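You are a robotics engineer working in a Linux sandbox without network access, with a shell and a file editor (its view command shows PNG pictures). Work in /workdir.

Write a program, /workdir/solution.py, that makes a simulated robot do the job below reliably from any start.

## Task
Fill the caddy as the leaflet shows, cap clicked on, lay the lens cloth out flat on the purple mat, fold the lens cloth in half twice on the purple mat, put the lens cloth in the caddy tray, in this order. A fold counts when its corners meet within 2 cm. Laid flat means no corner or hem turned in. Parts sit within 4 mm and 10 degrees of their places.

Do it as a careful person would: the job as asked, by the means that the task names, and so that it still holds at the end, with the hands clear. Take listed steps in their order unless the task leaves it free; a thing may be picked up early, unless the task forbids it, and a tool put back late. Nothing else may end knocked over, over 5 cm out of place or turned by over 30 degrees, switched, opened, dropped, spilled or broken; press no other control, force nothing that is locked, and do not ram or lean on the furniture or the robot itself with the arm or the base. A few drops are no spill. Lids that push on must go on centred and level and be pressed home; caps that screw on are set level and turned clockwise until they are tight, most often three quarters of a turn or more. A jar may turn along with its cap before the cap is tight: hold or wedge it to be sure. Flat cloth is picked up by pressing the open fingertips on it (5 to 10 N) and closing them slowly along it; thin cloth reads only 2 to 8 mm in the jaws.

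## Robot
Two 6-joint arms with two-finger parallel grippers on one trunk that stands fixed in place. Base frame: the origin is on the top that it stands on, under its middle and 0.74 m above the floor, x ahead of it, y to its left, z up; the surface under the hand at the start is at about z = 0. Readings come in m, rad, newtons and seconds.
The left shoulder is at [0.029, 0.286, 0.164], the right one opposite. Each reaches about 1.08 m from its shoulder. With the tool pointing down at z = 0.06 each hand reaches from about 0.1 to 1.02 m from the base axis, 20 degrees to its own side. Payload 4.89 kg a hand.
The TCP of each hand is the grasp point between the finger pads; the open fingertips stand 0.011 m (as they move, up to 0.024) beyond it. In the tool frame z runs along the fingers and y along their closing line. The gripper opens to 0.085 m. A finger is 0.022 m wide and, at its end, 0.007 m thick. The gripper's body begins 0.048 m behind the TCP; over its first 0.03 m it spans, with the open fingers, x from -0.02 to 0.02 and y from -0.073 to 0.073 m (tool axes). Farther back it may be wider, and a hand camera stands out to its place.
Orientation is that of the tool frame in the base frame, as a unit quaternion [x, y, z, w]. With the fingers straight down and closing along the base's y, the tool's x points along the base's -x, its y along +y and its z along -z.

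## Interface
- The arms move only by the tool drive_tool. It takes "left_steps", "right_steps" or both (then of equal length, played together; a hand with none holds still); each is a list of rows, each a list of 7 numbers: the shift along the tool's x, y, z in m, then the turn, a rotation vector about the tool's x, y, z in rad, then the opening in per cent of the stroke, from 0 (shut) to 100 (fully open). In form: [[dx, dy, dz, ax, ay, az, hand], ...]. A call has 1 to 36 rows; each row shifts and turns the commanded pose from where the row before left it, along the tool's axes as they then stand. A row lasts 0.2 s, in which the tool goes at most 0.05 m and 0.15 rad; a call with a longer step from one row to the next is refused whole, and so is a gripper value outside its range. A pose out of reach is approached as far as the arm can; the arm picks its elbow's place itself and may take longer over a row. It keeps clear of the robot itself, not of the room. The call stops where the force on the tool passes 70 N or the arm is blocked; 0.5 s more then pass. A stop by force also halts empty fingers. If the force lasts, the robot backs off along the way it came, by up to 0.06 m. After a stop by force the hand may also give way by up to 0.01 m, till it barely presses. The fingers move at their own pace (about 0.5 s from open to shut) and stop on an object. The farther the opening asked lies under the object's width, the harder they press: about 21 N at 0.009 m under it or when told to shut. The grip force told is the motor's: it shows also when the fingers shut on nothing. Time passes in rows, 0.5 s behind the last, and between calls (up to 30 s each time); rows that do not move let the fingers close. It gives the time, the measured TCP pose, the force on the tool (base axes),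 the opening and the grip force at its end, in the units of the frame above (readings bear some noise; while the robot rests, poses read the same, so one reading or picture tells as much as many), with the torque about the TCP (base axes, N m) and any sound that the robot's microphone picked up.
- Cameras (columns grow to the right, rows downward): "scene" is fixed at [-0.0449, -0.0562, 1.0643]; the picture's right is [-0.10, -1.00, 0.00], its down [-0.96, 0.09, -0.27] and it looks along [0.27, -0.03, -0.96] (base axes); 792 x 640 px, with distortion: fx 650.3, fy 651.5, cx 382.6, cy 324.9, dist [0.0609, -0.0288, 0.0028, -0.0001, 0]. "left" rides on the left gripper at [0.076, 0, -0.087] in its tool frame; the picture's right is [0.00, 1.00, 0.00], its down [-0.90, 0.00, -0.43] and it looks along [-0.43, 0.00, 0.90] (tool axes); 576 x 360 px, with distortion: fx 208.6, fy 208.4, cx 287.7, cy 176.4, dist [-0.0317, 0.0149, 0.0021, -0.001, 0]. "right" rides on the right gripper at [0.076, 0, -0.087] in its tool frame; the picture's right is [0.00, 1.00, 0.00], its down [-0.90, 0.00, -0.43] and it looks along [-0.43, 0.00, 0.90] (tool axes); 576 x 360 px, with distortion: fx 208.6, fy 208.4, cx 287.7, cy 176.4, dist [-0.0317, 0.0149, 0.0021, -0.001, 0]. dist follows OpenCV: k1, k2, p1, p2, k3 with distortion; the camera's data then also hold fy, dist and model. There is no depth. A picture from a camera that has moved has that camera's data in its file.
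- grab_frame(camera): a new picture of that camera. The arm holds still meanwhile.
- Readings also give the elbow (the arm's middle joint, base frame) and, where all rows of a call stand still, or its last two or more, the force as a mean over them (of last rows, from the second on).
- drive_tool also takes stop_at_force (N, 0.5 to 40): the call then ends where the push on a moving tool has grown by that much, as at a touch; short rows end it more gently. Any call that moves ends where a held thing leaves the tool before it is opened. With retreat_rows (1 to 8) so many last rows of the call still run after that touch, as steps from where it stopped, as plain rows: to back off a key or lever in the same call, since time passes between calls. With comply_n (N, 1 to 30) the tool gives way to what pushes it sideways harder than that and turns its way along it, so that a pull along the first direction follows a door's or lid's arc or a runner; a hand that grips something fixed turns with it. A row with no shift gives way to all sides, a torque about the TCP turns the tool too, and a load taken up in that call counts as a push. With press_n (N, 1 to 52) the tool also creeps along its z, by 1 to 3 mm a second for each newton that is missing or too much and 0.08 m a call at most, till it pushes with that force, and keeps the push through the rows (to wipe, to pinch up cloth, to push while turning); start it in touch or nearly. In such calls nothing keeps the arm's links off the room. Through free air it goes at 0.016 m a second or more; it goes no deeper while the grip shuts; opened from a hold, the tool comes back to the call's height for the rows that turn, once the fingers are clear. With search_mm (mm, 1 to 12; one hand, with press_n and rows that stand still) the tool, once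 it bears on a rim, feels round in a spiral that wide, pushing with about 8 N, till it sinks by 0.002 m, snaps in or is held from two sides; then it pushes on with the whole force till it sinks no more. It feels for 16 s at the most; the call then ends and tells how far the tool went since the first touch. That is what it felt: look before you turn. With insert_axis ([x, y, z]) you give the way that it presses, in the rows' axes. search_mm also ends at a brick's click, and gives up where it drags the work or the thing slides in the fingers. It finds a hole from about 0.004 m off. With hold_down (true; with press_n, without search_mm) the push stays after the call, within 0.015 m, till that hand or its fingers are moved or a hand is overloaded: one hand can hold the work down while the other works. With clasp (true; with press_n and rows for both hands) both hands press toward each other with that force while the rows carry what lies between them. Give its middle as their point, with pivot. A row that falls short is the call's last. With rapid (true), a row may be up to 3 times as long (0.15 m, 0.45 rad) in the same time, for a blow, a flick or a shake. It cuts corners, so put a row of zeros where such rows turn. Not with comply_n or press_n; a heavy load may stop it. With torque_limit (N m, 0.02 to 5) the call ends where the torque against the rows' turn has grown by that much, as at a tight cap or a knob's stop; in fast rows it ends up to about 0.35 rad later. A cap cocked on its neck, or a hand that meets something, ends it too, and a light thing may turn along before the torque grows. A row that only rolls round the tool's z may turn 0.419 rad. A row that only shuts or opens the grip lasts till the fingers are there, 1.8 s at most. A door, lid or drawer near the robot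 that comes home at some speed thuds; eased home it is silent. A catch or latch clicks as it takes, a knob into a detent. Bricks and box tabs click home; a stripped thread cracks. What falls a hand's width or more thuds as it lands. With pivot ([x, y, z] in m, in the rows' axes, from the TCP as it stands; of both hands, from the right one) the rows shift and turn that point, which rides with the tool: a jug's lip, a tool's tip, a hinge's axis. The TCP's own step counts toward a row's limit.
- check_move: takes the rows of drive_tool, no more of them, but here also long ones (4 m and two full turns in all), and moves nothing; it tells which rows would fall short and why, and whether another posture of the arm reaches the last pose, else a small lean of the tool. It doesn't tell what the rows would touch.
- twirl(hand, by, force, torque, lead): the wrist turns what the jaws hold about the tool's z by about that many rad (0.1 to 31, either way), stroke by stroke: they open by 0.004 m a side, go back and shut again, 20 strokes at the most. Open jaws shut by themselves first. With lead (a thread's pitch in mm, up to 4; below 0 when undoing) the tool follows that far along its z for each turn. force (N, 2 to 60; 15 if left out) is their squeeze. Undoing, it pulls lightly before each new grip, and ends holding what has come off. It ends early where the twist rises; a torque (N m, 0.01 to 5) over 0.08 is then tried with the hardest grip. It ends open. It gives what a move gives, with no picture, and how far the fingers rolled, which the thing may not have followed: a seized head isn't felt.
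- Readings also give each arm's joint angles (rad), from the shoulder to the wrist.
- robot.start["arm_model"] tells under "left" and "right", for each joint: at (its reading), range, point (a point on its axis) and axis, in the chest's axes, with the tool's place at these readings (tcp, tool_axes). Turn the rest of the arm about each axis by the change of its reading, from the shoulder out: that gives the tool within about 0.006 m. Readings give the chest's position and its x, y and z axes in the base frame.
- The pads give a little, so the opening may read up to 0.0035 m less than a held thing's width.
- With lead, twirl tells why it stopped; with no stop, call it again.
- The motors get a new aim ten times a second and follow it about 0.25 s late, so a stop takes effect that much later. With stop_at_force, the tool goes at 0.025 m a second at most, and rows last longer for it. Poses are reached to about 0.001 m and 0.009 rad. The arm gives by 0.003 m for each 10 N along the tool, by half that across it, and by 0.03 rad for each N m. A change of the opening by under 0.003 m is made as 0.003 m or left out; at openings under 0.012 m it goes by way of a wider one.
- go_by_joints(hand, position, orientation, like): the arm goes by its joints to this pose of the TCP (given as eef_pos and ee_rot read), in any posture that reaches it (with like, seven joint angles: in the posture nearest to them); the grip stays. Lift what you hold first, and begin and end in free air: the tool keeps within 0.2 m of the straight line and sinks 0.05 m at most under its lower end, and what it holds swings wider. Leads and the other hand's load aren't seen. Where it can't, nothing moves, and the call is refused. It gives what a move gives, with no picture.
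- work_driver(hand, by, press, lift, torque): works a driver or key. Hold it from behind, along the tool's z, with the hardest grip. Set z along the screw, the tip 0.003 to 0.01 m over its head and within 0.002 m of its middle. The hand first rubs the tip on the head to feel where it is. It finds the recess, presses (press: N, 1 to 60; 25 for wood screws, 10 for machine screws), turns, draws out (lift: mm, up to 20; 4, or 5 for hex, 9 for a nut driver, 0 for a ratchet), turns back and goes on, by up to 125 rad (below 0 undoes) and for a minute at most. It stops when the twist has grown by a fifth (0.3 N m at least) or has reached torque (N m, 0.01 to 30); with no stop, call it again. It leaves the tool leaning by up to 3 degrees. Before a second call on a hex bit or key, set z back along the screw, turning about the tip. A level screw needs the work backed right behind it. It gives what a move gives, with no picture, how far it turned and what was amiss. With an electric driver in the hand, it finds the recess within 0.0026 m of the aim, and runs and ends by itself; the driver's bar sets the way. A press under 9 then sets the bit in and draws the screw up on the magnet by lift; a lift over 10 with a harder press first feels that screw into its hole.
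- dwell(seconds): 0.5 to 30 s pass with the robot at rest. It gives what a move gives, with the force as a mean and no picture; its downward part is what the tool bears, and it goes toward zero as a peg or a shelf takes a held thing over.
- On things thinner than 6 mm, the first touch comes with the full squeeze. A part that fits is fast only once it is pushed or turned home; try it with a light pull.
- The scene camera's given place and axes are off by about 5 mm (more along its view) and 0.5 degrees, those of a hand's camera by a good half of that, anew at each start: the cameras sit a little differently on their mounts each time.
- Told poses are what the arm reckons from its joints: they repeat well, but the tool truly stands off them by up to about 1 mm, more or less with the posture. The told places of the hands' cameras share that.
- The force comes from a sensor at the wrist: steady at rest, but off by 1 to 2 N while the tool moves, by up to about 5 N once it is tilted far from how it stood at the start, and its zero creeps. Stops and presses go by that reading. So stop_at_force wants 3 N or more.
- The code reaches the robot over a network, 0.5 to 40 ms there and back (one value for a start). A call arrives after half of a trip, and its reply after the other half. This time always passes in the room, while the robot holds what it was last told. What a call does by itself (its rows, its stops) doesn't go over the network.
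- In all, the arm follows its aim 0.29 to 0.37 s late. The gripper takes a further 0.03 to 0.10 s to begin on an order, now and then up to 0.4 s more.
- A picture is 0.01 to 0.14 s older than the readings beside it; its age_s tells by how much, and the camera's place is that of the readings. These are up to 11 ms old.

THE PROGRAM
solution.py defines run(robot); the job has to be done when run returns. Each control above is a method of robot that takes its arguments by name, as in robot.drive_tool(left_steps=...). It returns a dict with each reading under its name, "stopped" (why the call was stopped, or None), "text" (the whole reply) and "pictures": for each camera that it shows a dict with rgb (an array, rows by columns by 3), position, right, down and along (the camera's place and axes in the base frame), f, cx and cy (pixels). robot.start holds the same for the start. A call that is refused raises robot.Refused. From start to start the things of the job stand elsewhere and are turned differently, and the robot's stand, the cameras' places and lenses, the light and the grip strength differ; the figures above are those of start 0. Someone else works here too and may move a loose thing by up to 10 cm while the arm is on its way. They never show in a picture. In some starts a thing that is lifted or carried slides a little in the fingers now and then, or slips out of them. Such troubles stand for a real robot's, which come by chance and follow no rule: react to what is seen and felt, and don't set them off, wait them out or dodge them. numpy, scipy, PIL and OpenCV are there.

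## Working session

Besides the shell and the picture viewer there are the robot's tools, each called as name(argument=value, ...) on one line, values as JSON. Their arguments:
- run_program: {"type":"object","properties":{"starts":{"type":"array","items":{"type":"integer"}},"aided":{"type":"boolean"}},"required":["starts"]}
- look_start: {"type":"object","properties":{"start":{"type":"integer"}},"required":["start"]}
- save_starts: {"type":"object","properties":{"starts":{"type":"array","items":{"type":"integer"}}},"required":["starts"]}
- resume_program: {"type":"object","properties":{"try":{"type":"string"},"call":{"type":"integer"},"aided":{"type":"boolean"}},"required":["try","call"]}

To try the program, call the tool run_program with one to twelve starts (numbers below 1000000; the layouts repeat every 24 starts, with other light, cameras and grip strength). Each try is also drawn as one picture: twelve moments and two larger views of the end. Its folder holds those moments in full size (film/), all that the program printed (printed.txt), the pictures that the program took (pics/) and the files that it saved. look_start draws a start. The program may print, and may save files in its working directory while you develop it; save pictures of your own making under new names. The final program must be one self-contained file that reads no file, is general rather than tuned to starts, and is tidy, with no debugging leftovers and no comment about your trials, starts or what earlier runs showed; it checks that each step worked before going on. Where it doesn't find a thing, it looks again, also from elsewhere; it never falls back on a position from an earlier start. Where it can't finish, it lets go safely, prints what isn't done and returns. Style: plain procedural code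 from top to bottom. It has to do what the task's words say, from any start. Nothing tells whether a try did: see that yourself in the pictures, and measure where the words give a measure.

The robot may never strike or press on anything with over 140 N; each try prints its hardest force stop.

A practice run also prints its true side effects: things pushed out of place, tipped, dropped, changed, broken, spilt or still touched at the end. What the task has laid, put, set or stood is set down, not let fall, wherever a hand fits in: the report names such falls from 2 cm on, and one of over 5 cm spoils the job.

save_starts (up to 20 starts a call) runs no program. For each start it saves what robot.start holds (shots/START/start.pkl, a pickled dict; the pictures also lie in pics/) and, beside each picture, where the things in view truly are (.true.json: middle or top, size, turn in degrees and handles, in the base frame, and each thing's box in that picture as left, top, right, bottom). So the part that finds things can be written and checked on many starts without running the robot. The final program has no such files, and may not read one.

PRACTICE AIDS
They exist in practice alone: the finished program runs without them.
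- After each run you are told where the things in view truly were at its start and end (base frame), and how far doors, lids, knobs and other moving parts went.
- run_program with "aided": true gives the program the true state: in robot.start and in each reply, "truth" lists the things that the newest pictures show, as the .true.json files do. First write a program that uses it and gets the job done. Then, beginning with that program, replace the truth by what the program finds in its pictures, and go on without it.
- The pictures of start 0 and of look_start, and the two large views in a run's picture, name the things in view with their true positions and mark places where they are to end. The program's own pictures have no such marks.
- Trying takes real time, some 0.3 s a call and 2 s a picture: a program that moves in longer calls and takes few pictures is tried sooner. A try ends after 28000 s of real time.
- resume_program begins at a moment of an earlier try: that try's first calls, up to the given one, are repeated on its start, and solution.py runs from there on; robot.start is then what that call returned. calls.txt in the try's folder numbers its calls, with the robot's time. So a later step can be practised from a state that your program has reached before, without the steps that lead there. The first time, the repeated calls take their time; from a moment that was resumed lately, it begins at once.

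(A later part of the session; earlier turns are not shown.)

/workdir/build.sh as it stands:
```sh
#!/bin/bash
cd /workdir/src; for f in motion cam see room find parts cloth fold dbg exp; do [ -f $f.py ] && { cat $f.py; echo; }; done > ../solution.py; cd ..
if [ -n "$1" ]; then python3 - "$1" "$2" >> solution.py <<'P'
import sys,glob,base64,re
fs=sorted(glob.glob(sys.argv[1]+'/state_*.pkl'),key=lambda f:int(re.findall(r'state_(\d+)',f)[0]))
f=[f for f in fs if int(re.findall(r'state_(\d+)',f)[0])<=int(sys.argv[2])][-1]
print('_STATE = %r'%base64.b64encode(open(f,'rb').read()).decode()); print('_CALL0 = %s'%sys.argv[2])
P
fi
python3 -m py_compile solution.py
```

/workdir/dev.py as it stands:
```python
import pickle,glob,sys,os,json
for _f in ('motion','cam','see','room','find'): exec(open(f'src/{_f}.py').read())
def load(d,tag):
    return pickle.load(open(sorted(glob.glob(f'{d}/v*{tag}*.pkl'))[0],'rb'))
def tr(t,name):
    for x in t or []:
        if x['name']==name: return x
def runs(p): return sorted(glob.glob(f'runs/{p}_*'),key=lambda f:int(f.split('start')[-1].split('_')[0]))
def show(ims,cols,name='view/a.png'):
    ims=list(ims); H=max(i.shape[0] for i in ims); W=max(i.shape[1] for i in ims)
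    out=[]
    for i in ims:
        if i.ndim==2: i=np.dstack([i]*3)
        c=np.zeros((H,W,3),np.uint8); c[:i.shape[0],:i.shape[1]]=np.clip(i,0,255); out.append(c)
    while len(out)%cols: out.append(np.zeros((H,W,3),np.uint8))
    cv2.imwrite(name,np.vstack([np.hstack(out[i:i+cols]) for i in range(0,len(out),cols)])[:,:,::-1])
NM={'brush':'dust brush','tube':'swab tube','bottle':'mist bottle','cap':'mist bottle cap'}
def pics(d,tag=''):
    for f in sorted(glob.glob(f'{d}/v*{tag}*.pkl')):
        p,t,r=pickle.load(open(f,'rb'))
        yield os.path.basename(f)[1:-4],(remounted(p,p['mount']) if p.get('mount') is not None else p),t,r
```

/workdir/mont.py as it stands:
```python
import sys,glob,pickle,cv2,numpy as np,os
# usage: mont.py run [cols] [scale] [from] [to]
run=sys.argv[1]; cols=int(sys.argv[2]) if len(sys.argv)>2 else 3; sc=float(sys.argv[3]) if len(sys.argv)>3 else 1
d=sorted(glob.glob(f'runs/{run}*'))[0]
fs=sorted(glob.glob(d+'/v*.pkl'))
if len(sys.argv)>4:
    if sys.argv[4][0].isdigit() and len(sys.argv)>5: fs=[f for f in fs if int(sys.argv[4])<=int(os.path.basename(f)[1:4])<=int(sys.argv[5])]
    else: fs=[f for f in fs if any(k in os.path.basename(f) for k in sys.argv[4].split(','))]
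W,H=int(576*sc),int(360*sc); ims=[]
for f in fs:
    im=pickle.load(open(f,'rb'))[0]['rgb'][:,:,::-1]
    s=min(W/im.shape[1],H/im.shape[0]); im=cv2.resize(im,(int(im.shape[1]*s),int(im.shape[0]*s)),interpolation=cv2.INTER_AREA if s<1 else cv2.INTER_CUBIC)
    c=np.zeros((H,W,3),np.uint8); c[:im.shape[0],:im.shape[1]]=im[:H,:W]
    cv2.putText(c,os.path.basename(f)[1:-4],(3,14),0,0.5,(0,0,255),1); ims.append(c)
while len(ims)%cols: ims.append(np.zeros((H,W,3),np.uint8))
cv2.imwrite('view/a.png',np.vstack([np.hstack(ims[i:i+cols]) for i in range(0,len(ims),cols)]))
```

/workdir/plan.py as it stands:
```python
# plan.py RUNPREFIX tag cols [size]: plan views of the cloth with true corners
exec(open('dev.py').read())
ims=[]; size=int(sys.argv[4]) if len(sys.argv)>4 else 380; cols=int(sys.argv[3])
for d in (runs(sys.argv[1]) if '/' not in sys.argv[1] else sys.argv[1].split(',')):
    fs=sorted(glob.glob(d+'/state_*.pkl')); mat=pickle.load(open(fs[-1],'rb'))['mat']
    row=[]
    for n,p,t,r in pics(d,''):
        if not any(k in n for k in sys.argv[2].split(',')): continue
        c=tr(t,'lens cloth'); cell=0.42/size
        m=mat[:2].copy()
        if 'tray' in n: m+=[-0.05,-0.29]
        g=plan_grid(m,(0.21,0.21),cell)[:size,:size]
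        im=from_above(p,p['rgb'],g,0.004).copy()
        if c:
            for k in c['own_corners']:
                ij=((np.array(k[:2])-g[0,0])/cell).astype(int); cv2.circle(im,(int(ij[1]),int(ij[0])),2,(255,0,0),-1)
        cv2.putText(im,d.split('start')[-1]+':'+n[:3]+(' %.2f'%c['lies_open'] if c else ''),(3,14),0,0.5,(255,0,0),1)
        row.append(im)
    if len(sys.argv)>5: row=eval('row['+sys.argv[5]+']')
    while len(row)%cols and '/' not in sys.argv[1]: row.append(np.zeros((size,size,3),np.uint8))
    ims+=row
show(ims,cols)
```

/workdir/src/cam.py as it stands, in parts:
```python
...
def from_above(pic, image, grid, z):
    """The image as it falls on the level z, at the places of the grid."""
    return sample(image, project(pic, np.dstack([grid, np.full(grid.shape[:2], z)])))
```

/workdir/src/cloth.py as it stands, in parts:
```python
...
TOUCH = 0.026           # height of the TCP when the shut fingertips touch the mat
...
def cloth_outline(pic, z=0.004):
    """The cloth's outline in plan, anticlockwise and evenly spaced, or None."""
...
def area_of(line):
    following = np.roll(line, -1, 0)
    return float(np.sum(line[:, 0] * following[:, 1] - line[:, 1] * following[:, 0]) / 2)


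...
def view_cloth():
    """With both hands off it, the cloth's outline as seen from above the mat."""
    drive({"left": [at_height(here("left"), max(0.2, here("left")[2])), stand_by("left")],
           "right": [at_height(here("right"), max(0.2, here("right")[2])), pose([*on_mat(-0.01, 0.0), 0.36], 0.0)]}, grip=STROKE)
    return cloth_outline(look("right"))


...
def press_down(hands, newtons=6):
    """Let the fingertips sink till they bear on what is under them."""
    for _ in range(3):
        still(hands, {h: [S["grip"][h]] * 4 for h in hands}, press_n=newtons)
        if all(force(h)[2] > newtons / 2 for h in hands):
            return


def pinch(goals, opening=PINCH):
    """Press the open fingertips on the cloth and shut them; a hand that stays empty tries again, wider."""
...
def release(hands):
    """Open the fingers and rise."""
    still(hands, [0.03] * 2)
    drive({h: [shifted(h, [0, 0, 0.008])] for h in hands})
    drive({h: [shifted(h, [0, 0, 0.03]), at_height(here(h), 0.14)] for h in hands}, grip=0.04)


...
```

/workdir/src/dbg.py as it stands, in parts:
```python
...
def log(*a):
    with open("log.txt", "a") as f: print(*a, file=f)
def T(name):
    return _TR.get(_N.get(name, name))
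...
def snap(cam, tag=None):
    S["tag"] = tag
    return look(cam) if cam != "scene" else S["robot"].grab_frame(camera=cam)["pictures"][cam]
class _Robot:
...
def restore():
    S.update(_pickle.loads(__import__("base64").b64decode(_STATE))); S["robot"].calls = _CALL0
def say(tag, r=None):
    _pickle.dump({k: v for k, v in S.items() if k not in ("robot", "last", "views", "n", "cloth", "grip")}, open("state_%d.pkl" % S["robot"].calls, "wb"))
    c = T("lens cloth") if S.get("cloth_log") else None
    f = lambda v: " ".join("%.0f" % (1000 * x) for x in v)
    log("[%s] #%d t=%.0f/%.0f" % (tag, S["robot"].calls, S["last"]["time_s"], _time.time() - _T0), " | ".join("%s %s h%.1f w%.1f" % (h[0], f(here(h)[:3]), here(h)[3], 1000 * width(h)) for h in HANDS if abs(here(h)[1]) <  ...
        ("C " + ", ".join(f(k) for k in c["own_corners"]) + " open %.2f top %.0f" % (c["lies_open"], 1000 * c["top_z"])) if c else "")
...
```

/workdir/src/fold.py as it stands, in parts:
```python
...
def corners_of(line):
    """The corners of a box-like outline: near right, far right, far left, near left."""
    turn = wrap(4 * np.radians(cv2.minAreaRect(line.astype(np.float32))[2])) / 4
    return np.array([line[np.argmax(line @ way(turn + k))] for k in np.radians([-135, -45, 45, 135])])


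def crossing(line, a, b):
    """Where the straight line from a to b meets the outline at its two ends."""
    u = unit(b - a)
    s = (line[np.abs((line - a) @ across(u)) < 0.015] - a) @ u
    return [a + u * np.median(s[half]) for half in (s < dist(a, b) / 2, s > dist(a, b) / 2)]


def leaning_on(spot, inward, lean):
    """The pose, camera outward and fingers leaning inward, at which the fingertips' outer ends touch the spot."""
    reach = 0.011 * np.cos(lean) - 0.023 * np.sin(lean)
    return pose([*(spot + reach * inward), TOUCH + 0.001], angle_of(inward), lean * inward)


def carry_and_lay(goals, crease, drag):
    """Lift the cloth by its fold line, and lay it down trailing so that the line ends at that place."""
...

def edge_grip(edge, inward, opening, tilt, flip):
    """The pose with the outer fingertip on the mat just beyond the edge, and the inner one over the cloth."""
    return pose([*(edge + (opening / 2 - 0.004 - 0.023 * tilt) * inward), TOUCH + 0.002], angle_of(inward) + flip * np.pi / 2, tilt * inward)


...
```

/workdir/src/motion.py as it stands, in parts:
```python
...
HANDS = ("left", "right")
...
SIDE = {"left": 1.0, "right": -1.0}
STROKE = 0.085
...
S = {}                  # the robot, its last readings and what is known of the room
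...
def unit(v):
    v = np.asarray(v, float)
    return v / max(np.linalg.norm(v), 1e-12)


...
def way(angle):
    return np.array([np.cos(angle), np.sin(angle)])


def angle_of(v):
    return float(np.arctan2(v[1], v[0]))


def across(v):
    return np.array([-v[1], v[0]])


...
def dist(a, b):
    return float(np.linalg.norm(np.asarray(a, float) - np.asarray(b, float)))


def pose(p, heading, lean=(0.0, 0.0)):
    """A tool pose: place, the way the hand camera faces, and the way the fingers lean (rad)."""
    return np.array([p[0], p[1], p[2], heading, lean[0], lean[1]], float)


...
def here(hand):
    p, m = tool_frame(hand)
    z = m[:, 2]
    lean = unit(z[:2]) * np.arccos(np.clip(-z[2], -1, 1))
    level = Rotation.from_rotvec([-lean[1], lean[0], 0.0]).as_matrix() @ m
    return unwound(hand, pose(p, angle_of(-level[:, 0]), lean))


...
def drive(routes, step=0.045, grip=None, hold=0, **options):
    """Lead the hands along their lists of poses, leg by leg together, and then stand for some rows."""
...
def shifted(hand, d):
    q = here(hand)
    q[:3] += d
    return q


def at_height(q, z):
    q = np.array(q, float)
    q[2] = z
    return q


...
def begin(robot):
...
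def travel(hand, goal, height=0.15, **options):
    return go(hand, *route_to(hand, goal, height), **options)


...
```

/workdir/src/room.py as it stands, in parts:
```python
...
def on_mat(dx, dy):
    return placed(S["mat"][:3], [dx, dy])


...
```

```bash
cd /workdir; cat runs/029*/log.txt | cut -c1-250;  python3 mont.py 029 2 1.1 002,003,004,005
```

```text
[pinch] #140 t=275/32 l 388 129 47 h-0.0 w0.0 | r 383 -101 46 h-0.0 w2.9  C 256 143 4, 267 -130 3, 508 -131 3, 522 137 3 open 0.90 top 30
[pinch] #145 t=281/63 l 387 129 46 h-0.0 w0.8 | r 383 -101 46 h-0.0 w2.9  C 258 144 3, 267 -130 3, 507 -132 3, 521 137 3 open 0.89 top 30
[pinch] #150 t=288/95 l 388 126 44 h-0.0 w2.1 | r 383 -99 47 h-0.0 w3.9  C 268 151 3, 266 -126 3, 507 -132 3, 518 138 3 open 0.88 top 37
[hang] #151 t=292/112 l 486 140 171 h-0.0 w2.1 | r 485 -83 170 h-0.0 w3.6  C 486 161 58, 470 -108 48, 514 -110 38, 513 149 47 open 0.29 top 164
[laid] #152 t=296/135 l 317 140 32 h0.0 w2.3 | r 317 -84 35 h0.0 w2.3  C 385 162 4, 387 -116 4, 445 -117 3, 450 157 3 open 0.58 top 25
[view] #157 t=305/159 l 462 388 300 h-1.6 w85.3 | r 371 9 360 h0.0 w85.3  C 384 162 3, 386 -116 4, 443 -117 3, 449 157 3 open 0.58 top 20

  #164 t=322 STOP stopped in row 2 (left hand): the held thing left the tool; the commanded pose is now the measured one []
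[pinch] #164 t=322/212 l 438 17 45 h-1.6 w0.0 | r 305 24 47 h-0.0 w0.0  C 374 159 4, 380 -115 5, 441 -111 3, 439 153 3 open 0.55 top 20
[pinch] #168 t=332/276 l 438 18 45 h-1.6 w2.3 | r 306 23 48 h-0.0 w2.9  C 353 146 3, 368 -109 7, 434 -106 3, 424 149 3 open 0.51 top 40
[hang] #169 t=335/302 l 446 -61 171 h-1.6 w2.3 | r 314 -61 169 h-0.0 w2.9  C 307 -41 5, 300 -66 3, 465 -90 53, 449 -45 50 open 0.19 top 162
[laid] #170 t=339/332 l 446 107 31 h-1.6 w2.3 | r 315 110 36 h-0.0 w3.6  C 282 -10 3, 266 -23 14, 450 -18 3, 458 27 4 open 0.34 top 46
[view] #175 t=347/362 l 461 388 300 h-1.6 w85.3 | r 371 8 360 h0.0 w84.8  C 281 -7 3, 262 -17 12, 450 -17 3, 458 27 4 open 0.36 top 38
[end] #179 t=356/377 l 461 388 300 h-1.6 w85.3 | r 406 56 100 h3.1 w84.8  C 281 -7 3, 262 -17 12, 450 -17 3, 458 27 4 open 0.36 top 38
```

View /workdir/view/a.png

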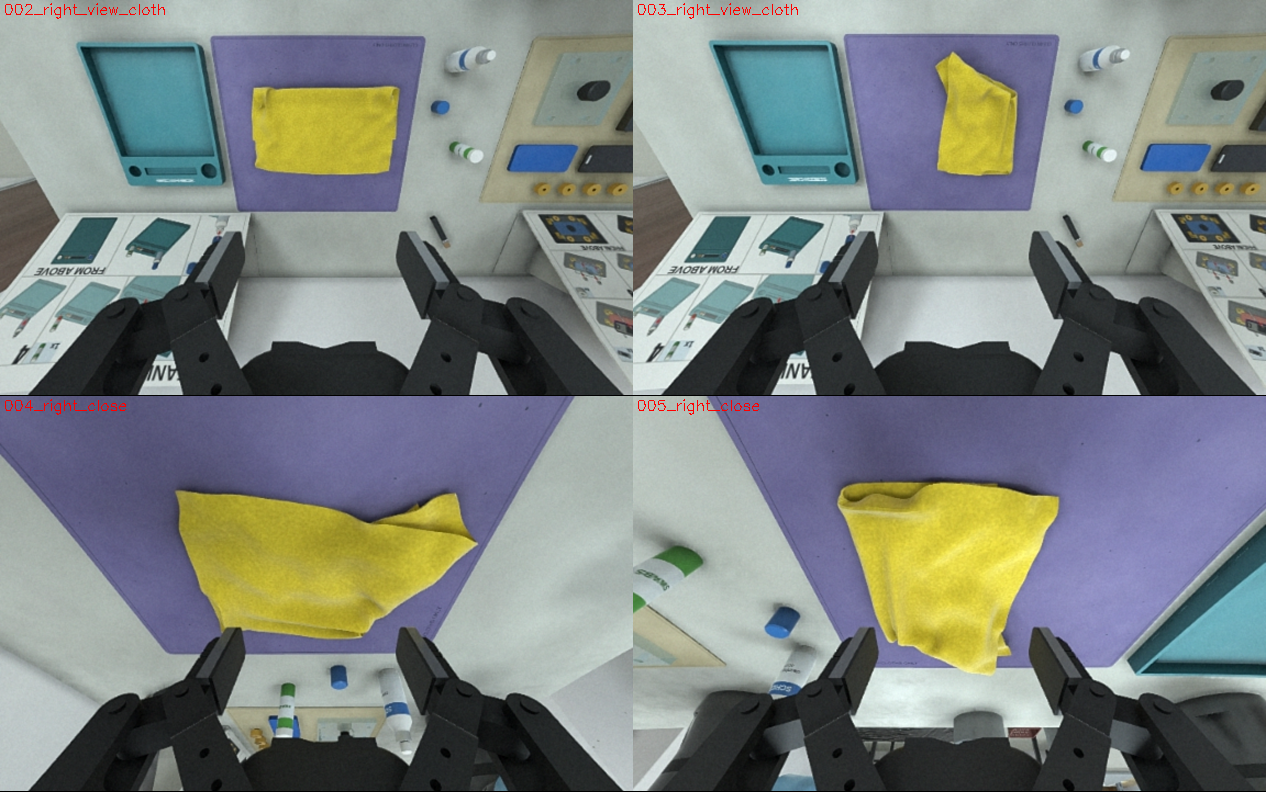

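```bash
cd /workdir
python3 - <<'P'
s=open('src/fold.py').read()
a=s.index('def edge_grip')
s=s[:a]+'''def draw_along(spots, shifts):
    """Press the shut fingertips lightly on the cloth at the poses, and draw them along it."""
    hands = list(spots)
    drive({h: [at_height(here(h), max(0.07, here(h)[2])), at_height(q, 0.07), at_height(q, q[2] + 0.004)] for h, q in spots.items()}, grip=0.0)
    press_down(hands, 3)
    drive({h: [shifted(h, [*shifts[h], 0.0])] for h in hands}, step=0.005, press_n=3)
    drive({h: [shifted(h, [0, 0, 0.03])] for h in hands})


def smooth(line):
    """Draw the corners outward, the far ones and then the near ones."""
    c = corners_of(line)
    middle = c.mean(0)
    ahead, left = unit(c[1] + c[2] - 2 * middle), unit(c[2] + c[3] - 2 * middle)
    for sense, pair in ((1, {"right": c[1], "left": c[2]}), (-1, {"right": c[0], "left": c[3]})):
        spots = {h: pose([*(p - 0.02 * sense * ahead - 0.018 * SIDE[h] * left), TOUCH + 0.001], angle_of(-left)) for h, p in pair.items()}
        draw_along(spots, {h: 0.008 * sense * ahead + 0.018 * SIDE[h] * left for h in HANDS})
        say("drawn")


def fold_pinches(line):
    c = corners_of(line)
    ends = dict(zip(("right", "left"), crossing(line, (c[0] + c[1]) / 2, (c[2] + c[3]) / 2)))
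    u = unit(ends["left"] - ends["right"])
    return {h: pose([*(ends[h] - SIDE[h] * 0.011 * u), TOUCH], angle_of(-u)) for h in HANDS}
'''
open('src/fold.py','w').write(s)
P
cat > src/exp.py <<'E'


def corners():
    return np.array(T("lens cloth")["own_corners"])


def run(robot):
    begin(_Robot(robot)); restore()
    try:
        for opening in (0.036, 0.036, 0.04, 0.045, 0.04, 0.033):
            smooth(view_cloth())
            line = view_cloth(); say("view")
            goals = fold_pinches(line)
            c0 = corners()
            drive({h: [at_height(here(h), 0.2), at_height(q, 0.14)] for h, q in goals.items()}, grip=opening)
            pinch(goals, opening)
            d = 1000 * (corners() - c0)[:, 0]
            log("ROW", opening, "right near %.0f far %.0f off %.1f | left near %.0f far %.0f off %.1f" % (d[1], -d[2], 1000 * (goals["right"][0] - c0[1:3, 0].mean()), d[0], -d[3], 1000 * (goals["left"][0] - c0[[0, 3], 0].mean())))
            snap("left", "held"); snap("right", "held")
            drive({h: [at_height(here(h), TOUCH + 0.004)] for h in HANDS})
            release(HANDS)
    except Trouble as e:
        print("TROUBLE", e)
    say("end")
E
./build.sh runs/021_start13 133
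```

```text
(no output)
```

resume_program(try="runs/021_start13", call=133, aided=true)

```text
start 13: the program ran to its end; ended at 523 s after 150 calls; force stops 0; side effects: none; picture: runs/030_start13/film.png
truly, at the start (base frame, m): dust brush middle [0.601, 0.299, 0.007], turned 33.0 degrees; swab tube middle [0.399, 0.284, 0.036], turned 16.0 degrees; mist bottle middle [0.251, 0.243, 0.05], turned 100.0 degrees; mist bottle cap middle [0.323, 0.232, 0.013], turned 168.0 degrees; lens cloth middle [0.09, 0.184, 0.017], its own corners [[0.184, 0.16, 0.006], [0.163, 0.239, 0.011], [0.002, 0.163, 0.001], [0.094, 0.082, 0.001]], 26% lying open; purple mat top [0.38, 0.01, 0.002], turned -90.0 degrees; caddy tray top [0.322, -0.282, 0.004], turned -90.0 degrees; leaflet middle [0.645, -0.35, 0.133], turned -90.0 degrees; thumb nut middle [0.485, 0.49, 0.009], turned -90.0 degrees; cleaning caddy middle [0.35, -0.282, 0.01], turned -90.0 degrees; thumb nut middle [0.485, 0.542, 0.009], turned -90.0 degrees; top pad middle [0.42, 0.465, 0.006], turned -90.0 degrees; leaflet middle [0.637, 0.68, 0.133], turned -90.0 degrees; thumb nut middle [0.485, 0.594, 0.009], turned -90.0 degrees; new screen middle [0.42, 0.608, 0.01], turned -90.0 degrees; thumb nut middle [0.485, 0.646, 0.009], turned -90.0 degrees
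truly, at the end (base frame, m): dust brush middle [0.601, 0.299, 0.007], turned 33.0 degrees; swab tube middle [0.399, 0.284, 0.036], turned 16.0 degrees; mist bottle middle [0.251, 0.243, 0.05], turned 100.0 degrees; mist bottle cap middle [0.323, 0.232, 0.013], turned 168.0 degrees; lens cloth middle [0.415, 0.029, 0.008], its own corners [[0.362, 0.18, 0.003], [0.319, -0.09, 0.003], [0.488, -0.116, 0.003], [0.503, 0.157, 0.003]], 58% lying open; purple mat top [0.38, 0.01, 0.002], turned -90.0 degrees; caddy tray top [0.322, -0.282, 0.004], turned -90.0 degrees; cleaning caddy middle [0.35, -0.282, 0.01], turned -90.0 degrees; top pad middle [0.42, 0.465, 0.006], turned -90.0 degrees; leaflet middle [0.645, -0.35, 0.133], turned -90.0 degrees; thumb nut middle [0.485, 0.49, 0.009], turned -90.0 degrees; pressure plate middle [0.295, 0.48, 0.02], turned -90.0 degrees; thumb nut middle [0.485, 0.542, 0.009], turned -90.0 degrees
```

```bash
cd /workdir; cat runs/030*/log.txt | sed 's/ l [0-9].*h-1.6 w\([0-9.]*\) | r.*w/ w\1 w/' | cut -c1-200;  python3 plan.py 030 view 6 260
```

```text
[drawn] #140 t=275/45 w0.0 w0.0  C 253 154 3, 253 -120 3, 525 -124 3, 525 148 32 open 0.99 top 34
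[drawn] #145 t=282/88 w0.0 w0.0  C 251 157 4, 250 -118 3, 525 -122 3, 528 149 3 open 1.00 top 9
[view] #147 t=286/99 w85.3 w85.3  C 251 157 4, 250 -118 3, 525 -122 3, 528 149 3 open 1.00 top 9
[pinch] #152 t=298/142 w2.3 w2.3  C 266 157 3, 265 -120 3, 510 -122 3, 512 152 3 open 0.90 top 33
ROW 0.036 right near 15 far 15 off -0.4 | left near 15 far 16 off 0.1
[drawn] #164 t=315/210 w0.0 w0.0  C 266 157 3, 265 -120 3, 511 -123 3, 514 153 3 open 0.91 top 25
[drawn] #169 t=323/249 w0.0 w0.0  C 263 157 3, 264 -119 3, 511 -123 3, 514 153 3 open 0.91 top 25
[view] #171 t=327/261 w85.3 w85.3  C 263 157 3, 264 -119 3, 511 -123 3, 514 153 3 open 0.91 top 25
[pinch] #176 t=341/314 w2.3 w2.3  C 281 157 3, 279 -119 3, 496 -121 3, 499 153 3 open 0.80 top 48
ROW 0.036 right near 15 far 15 off -0.6 | left near 18 far 15 off 1.6
[drawn] #189 t=359/401 w0.0 w0.0  C 280 157 3, 282 -118 3, 501 -114 3, 502 160 31 open 0.79 top 34
[drawn] #194 t=367/449 w0.0 w0.0  C 279 158 3, 282 -118 3, 505 -107 3, 486 158 3 open 0.78 top 25
[view] #196 t=370/459 w85.3 w85.3  C 279 158 3, 282 -118 3, 505 -107 3, 486 158 3 open 0.78 top 25
  #201 t=386 STOP stopped in row 2 (right hand): the held thing left the tool; the commanded pose is now the measured one []
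[pinch] #201 t=386/546 l 384 146 49 h-1.5 w3.1 | r 393 -105 46 h-1.5 w0.8  C 303 169 3, 286 -106 3, 502 -109 3, 488 159 3 open 0.74 top 34
[pinch] #205 t=392/593 l 384 145 49 h-1.5 w3.1 | r 392 -104 46 h-1.5 w8.1  C 303 167 3, 299 -110 3, 500 -110 3, 488 159 3 open 0.72 top 39
ROW 0.04 right near 17 far 5 off -0.5 | left near 24 far -2 off 0.9
[drawn] #217 t=409/672 w0.0 w0.0  C 301 166 3, 299 -110 3, 504 -108 3, 500 159 3 open 0.74 top 21
[drawn] #222 t=416/712 w0.0 w0.0  C 300 173 25, 295 -103 3, 504 -108 3, 500 159 3 open 0.74 top 34
[view] #224 t=420/726 w84.8 w85.3  C 324 179 5, 285 -83 3, 504 -108 3, 500 159 3 open 0.69 top 20
[pinch] #229 t=431/775 w3.1 w3.6  C 351 185 3, 299 -89 3, 490 -113 3, 500 159 3 open 0.65 top 46
ROW 0.045 right near 14 far 14 off -0.7 | left near 27 far -0 off 0.2
[drawn] #241 t=449/853 l 485 154 56 h-1.7 w0.0 | r 471 -111 56 h-1.7 w0.0  C 348 183 3, 299 -89 3, 491 -115 3, 502 159 3 open 0.65 top 24
[drawn] #246 t=456/897 l 364 174 57 h-1.7 w0.0 | r 316 -88 56 h-1.7 w0.0  C 345 182 3, 298 -89 3, 491 -115 3, 502 159 3 open 0.65 top 23
[view] #248 t=460/907 w85.3 w85.3  C 345 182 3, 298 -89 3, 491 -115 3, 502 159 3 open 0.65 top 23
[pinch] #253 t=475/987 l 423 152 48 h-1.7 w2.9 | r 394 -96 45 h-1.7 w3.6  C 351 181 3, 315 -93 3, 488 -116 3, 502 159 3 open 0.61 top 48
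ROW 0.04 right near 17 far 3 off -0.1 | left near 6 far -0 off -0.8
[drawn] #265 t=492/1065 l 486 155 57 h-1.7 w0.0 | r 471 -111 56 h-1.7 w0.0  C 348 179 3, 316 -93 3, 489 -116 3, 503 159 3 open 0.62 top 28
[drawn] #270 t=500/1114 l 365 171 57 h-1.7 w0.0 | r 332 -92 57 h-1.7 w0.0  C 345 180 3, 314 -93 3, 489 -116 3, 503 159 3 open 0.62 top 27
[view] #272 t=504/1124 w85.3 w85.3  C 345 180 3, 314 -93 3, 489 -116 3, 503 159 3 open 0.62 top 27
[pinch] #277 t=518/1200 l 424 156 48 h-1.7 w2.9 | r 400 -100 46 h-1.7 w11.7  C 364 181 3, 318 -91 3, 488 -116 3, 503 157 3 open 0.58 top 49
ROW 0.033 right near 4 far 1 off -0.7 | left near 19 far -0 off -0.5
[end] #283 t=523/1230 l 423 156 140 h-1.7 w40.0 | r 400 -100 140 h-1.7 w40.3  C 362 180 3, 319 -90 3, 488 -116 3, 503 157 3 open 0.58 top 29
```

View /workdir/view/a.png

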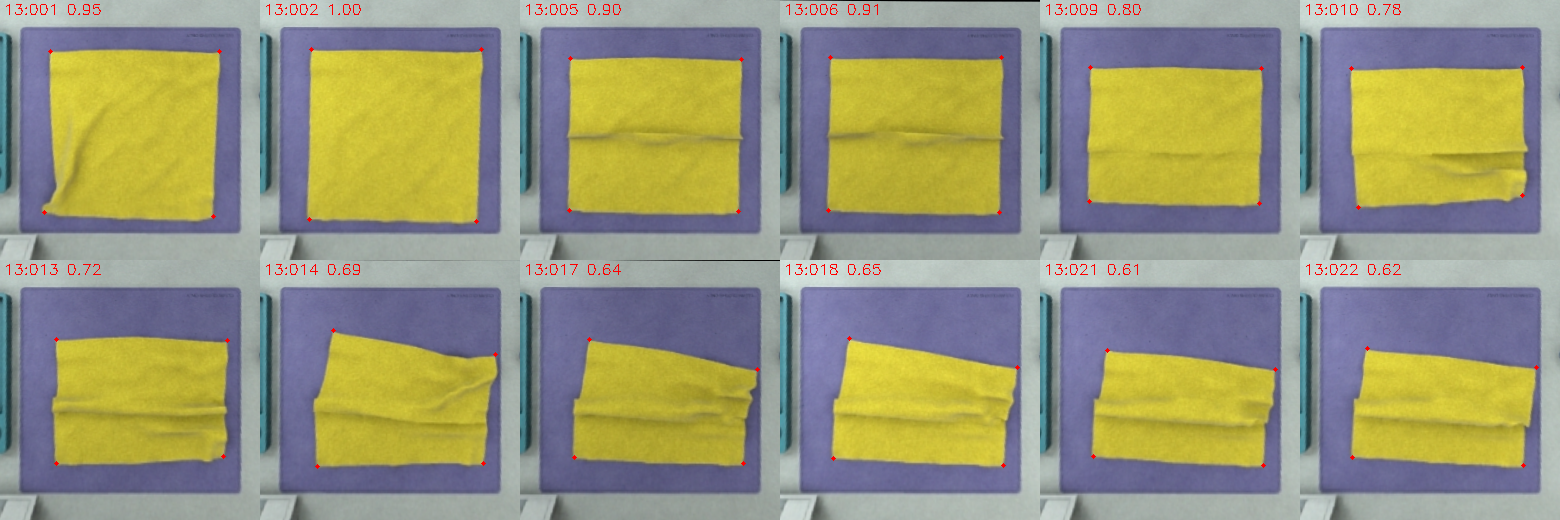

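```bash
cd /workdir
python3 - <<'P'
s=open('src/fold.py').read()
s=s.replace('''"""Press the shut fingertips lightly''','''"""Press the fingertips lightly''').replace('for h, q in spots.items()}, grip=0.0)','for h, q in spots.items()}, grip=0.014)')
s+='''

def fold_on(goals, opening, crease, drag):
    drive({h: [at_height(here(h), 0.2), at_height(q, 0.14)] for h, q in goals.items()}, grip=opening)
    if not pinch(goals, opening):
        return release(HANDS)
    snap("left", "held"); snap("right", "held")
    return carry_and_lay(goals, crease, drag)
'''
open('src/fold.py','w').write(s)
P
cat > src/exp.py <<'E'


def corners():
    return np.array(T("lens cloth")["own_corners"])


def close(edge, inward, tag="close"):
    travel("right", pose([*(edge + 0.045 * inward), 0.1], angle_of(inward), 0.3 * inward), 0.1, grip=STROKE); return snap("right", tag)


def run(robot):
    begin(_Robot(robot)); restore()
    try:
        smooth(view_cloth())
        line = view_cloth(); say("view")
        fold_on(fold_pinches(line), 0.036, on_mat(-0.075, 0.02), way(S["mat"][2] + np.pi))
        line = view_cloth(); say("view")
        c = corners_of(line)
        crease, edge = crossing(line, (c[0] + c[3]) / 2, (c[1] + c[2]) / 2)
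        inward = unit(crease - edge); log("width %.4f" % dist(crease, edge))
        close(edge, inward)
        spots = {h: pose([*(crease - 0.035 * inward - SIDE[h] * 0.075 * across(inward)), TOUCH + 0.003], angle_of(SIDE[h] * across(inward))) for h in HANDS}
        draw_along(spots, {h: 0.011 * inward for h in HANDS}); say("drawn")
        line = view_cloth(); say("view")
        close(edge, inward)
        c = corners_of(line)
        crease, edge = crossing(line, (c[0] + c[3]) / 2, (c[1] + c[2]) / 2); log("width %.4f" % dist(crease, edge))
        travel("right", pose([*(crease + 0.03 * inward), 0.2], 0.0), 0.2)
        fold_on({"left": leaning_on(edge + 0.004 * inward, inward, 0.25), "right": leaning_on(crease - 0.008 * inward, -inward, 0.2)}, 0.038, on_mat(-0.02, 0.1), way(S["mat"][2] + np.pi / 2))
        line = view_cloth(); say("view")
        c = corners_of(line)
        close((c[0] + c[1]) / 2, np.array([0, 1.0]))
    except Trouble as e:
        print("TROUBLE", e)
    say("end")
E
./build.sh runs/021_start13 133
```

```text
(no output)
```

resume_program(try="runs/021_start13", call=133, aided=true)

```text
start 13: the program ran to its end; ended at 381 s after 56 calls; force stops 0; side effects: none; picture: runs/031_start13/film.png
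truly, at the start (base frame, m): dust brush middle [0.601, 0.299, 0.007], turned 33.0 degrees; swab tube middle [0.399, 0.284, 0.036], turned 16.0 degrees; mist bottle middle [0.251, 0.243, 0.05], turned 100.0 degrees; mist bottle cap middle [0.323, 0.232, 0.013], turned 168.0 degrees; lens cloth middle [0.09, 0.184, 0.017], its own corners [[0.184, 0.16, 0.006], [0.163, 0.239, 0.011], [0.002, 0.163, 0.001], [0.094, 0.082, 0.001]], 26% lying open; purple mat top [0.38, 0.01, 0.002], turned -90.0 degrees; caddy tray top [0.322, -0.282, 0.004], turned -90.0 degrees; leaflet middle [0.645, -0.35, 0.133], turned -90.0 degrees; thumb nut middle [0.485, 0.49, 0.009], turned -90.0 degrees; cleaning caddy middle [0.35, -0.282, 0.01], turned -90.0 degrees; thumb nut middle [0.485, 0.542, 0.009], turned -90.0 degrees; top pad middle [0.42, 0.465, 0.006], turned -90.0 degrees; leaflet middle [0.637, 0.68, 0.133], turned -90.0 degrees; thumb nut middle [0.485, 0.594, 0.009], turned -90.0 degrees; new screen middle [0.42, 0.608, 0.01], turned -90.0 degrees; thumb nut middle [0.485, 0.646, 0.009], turned -90.0 degrees
truly, at the end (base frame, m): dust brush middle [0.601, 0.299, 0.007], turned 33.0 degrees; swab tube middle [0.399, 0.284, 0.036], turned 16.0 degrees; mist bottle middle [0.251, 0.243, 0.05], turned 100.0 degrees; mist bottle cap middle [0.323, 0.232, 0.013], turned 168.0 degrees; lens cloth middle [0.334, 0.039, 0.014], its own corners [[0.336, 0.021, 0.003], [0.37, -0.04, 0.003], [0.415, -0.008, 0.003], [0.404, -0.017, 0.003]], 29% lying open; purple mat top [0.38, 0.01, 0.002], turned -90.0 degrees; caddy tray top [0.322, -0.282, 0.004], turned -90.0 degrees; top pad middle [0.42, 0.465, 0.006], turned -90.0 degrees; thumb nut middle [0.485, 0.49, 0.009], turned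 -90.0 degrees; thumb nut middle [0.485, 0.542, 0.009], turned -90.0 degrees; cleaning caddy middle [0.35, -0.282, 0.01], turned -90.0 degrees; pressure plate middle [0.295, 0.48, 0.02], turned -90.0 degrees; thumb nut middle [0.485, 0.594, 0.009], turned -90.0 degrees; new screen middle [0.42, 0.608, 0.01], turned -90.0 degrees; thumb nut middle [0.485, 0.646, 0.009], turned -90.0 degrees; leaflet middle [0.637, 0.68, 0.133], turned -90.0 degrees
```

```bash
cd /workdir; cat runs/031*/log.txt | cut -c1-200;  python3 mont.py 031 3 0.95 003 012
```

```text
[drawn] #140 t=274/52 l 504 137 58 h-1.6 w14.0 | r 496 -127 58 h-1.6 w14.3  C 254 151 3, 256 -121 3, 515 -140 34, 529 133 3 open 0.95 top 34
[drawn] #145 t=282/97 l 271 149 57 h-1.6 w14.0 | r 269 -118 57 h-1.6 w14.3  C 254 154 3, 254 -124 3, 515 -138 4, 530 130 3 open 0.95 top 16
[view] #147 t=286/108 l 462 388 300 h-1.6 w85.3 | r 371 9 360 h-0.0 w84.8  C 254 154 3, 254 -124 3, 515 -138 4, 530 130 3 open 0.95 top 16
[pinch] #152 t=299/153 l 391 130 47 h-1.6 w2.3 | r 385 -110 46 h-1.6 w2.1  C 269 153 3, 267 -124 3, 507 -136 3, 513 138 3 open 0.89 top 34
[hang] #155 t=303/182 l 476 149 170 h-1.6 w2.3 | r 476 -92 171 h-1.6 w2.1  C 479 164 19, 478 -110 28, 490 -112 25, 480 157 21 open 0.10 top 158
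[laid] #156 t=307/214 l 307 149 31 h-1.6 w2.3 | r 306 -92 31 h-1.6 w2.3  C 432 165 3, 423 -112 4, 431 -113 4, 431 160 5 open 0.50 top 19
[view] #161 t=314/241 l 461 390 300 h-1.6 w85.3 | r 372 8 360 h-0.0 w85.3  C 432 165 3, 424 -111 5, 431 -112 4, 432 160 5 open 0.51 top 20
width 0.1351
[drawn] #168 t=330/295 l 325 105 57 h-1.6 w14.0 | r 320 -46 57 h1.5 w14.0  C 432 165 3, 423 -111 8, 425 -110 8, 423 160 5 open 0.50 top 17
[view] #170 t=334/305 l 462 388 301 h-1.6 w85.3 | r 370 9 360 h-0.0 w85.3  C 432 165 3, 423 -111 8, 425 -110 8, 423 160 5 open 0.50 top 17
width 0.1331
[pinch] #178 t=362/395 l 421 25 48 h-3.2 w2.1 | r 313 30 46 h-0.0 w2.1  C 429 164 4, 419 -111 7, 428 -92 4, 424 144 5 open 0.48 top 33
[hang] #181 t=365/421 l 414 -62 170 h-3.1 w2.1 | r 306 -60 170 h-0.0 w2.1  C 341 23 3, 382 -32 3, 410 -77 26, 404 -40 20 open 0.16 top 158
[laid] #182 t=369/450 l 414 108 31 h-3.1 w2.3 | r 307 110 32 h-0.0 w2.9  C 336 21 3, 370 -40 3, 414 -9 3, 403 -18 3 open 0.29 top 39
[view] #187 t=377/483 l 462 389 300 h-1.6 w85.3 | r 372 10 360 h0.0 w85.3  C 336 21 3, 370 -40 3, 415 -8 3, 404 -17 3 open 0.29 top 36
[end] #189 t=381/492 l 462 389 300 h-1.6 w85.3 | r 328 35 100 h1.6 w85.3  C 336 21 3, 370 -40 3, 415 -8 3, 404 -17 3 open 0.29 top 36
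```

View /workdir/view/a.png

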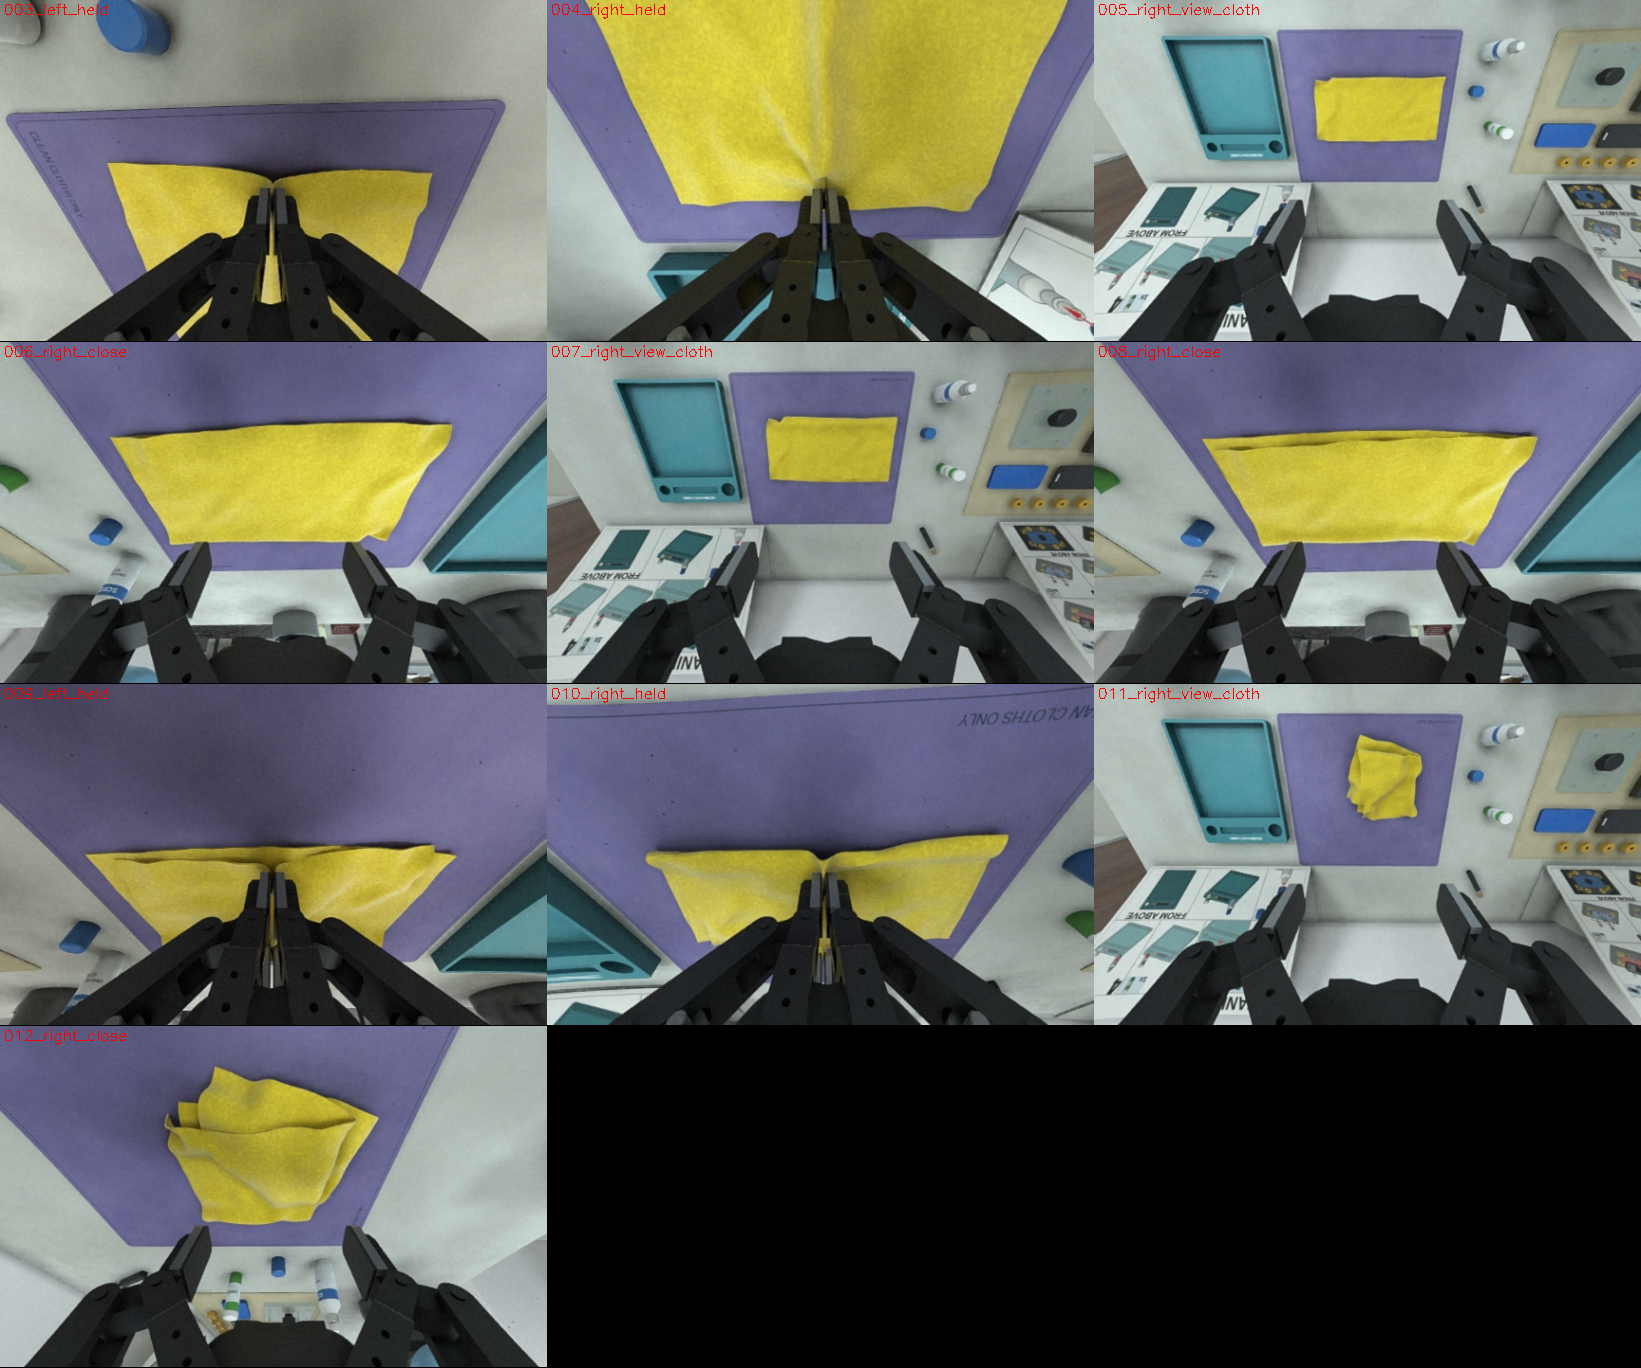

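```bash
cd /workdir
cat > /tmp/t.py <<'P'
exec(open('dev.py').read()); exec(open('src/cloth.py').read()); exec(open('src/fold.py').read())
ims=[]
for d,tag in (('runs/024_start3','002'),('runs/031_start13','006'),('runs/031_start13','008'),('runs/025_start13','004'),('runs/018_start3','close')):
    S.update(pickle.load(open(sorted(glob.glob(d+'/state_*.pkl'))[-1],'rb')))
    for n,p,t,r in list(pics(d,tag))[:1]:
        line=cloth_outline(p); c=corners_of(line)
        a,b=c[1],c[2]; u=unit(b-a); inward=across(u)
        s=np.arange(-0.01,dist(a,b)+0.01,0.0005); q=np.arange(-0.012,0.045,0.0005)
        g=a+s[None,:,None]*u+q[:,None,None]*inward
        im=from_above(p,p['rgb'],g,0.004)
        lum=im[...,:2].astype(float).sum(2)
        ims+= [cv2.resize(im,None,fx=1.3,fy=1.3), cv2.resize(np.clip((lum/np.median(lum)-0.6)*500,0,255).astype(np.uint8),None,fx=1.3,fy=1.3)]
show(ims,2)
for d,tag in (('runs/030_start13','002'),('runs/030_start13','001'),('runs/031_start13','002'),('runs/021_start22','012'),('runs/026_start13','002')):
    S.update(pickle.load(open(sorted(glob.glob(d+'/state_*.pkl'))[-1],'rb')))
    for n,p,t,r in list(pics(d,'0'+tag[1:]+'_'))[:1]:
        line=cloth_outline(p); c=corners_of(line); k=np.array(tr(t,'lens cloth')['own_corners'])[:,:2]
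        k=np.array([k[np.argmin(np.linalg.norm(k-x,axis=1))] for x in c])
        pr=[(0,1),(1,2),(2,3),(3,0),(0,2),(1,3)]
        print(d,n,tr(t,'lens cloth')['lies_open'],'area %.4f'%area_of(line),[round(1000*dist(c[i],c[j])) for i,j in pr],[round(1000*dist(k[i],k[j])) for i,j in pr])
P
python3 /tmp/t.py
```

```text
runs/030_start13 002_right_view_cloth 1.0 area 0.0725 [266, 264, 264, 268, 372, 379] [275, 271, 277, 275, 385, 391]
runs/030_start13 001_right_view_cloth 0.95 area 0.0686 [251, 263, 258, 266, 363, 372] [261, 273, 268, 274, 375, 386]
runs/031_start13 002_right_view_cloth 0.95 area 0.0695 [251, 258, 266, 270, 361, 378] [261, 268, 277, 278, 375, 392]
runs/021_start22 012_right_view_cloth 0.96 area 0.0701 [249, 254, 260, 268, 377, 352] [247, 268, 267, 274, 388, 359]
runs/026_start13 002_right_view_cloth 0.99 area 0.0723 [263, 261, 266, 265, 375, 371] [274, 269, 275, 273, 388, 383]
```

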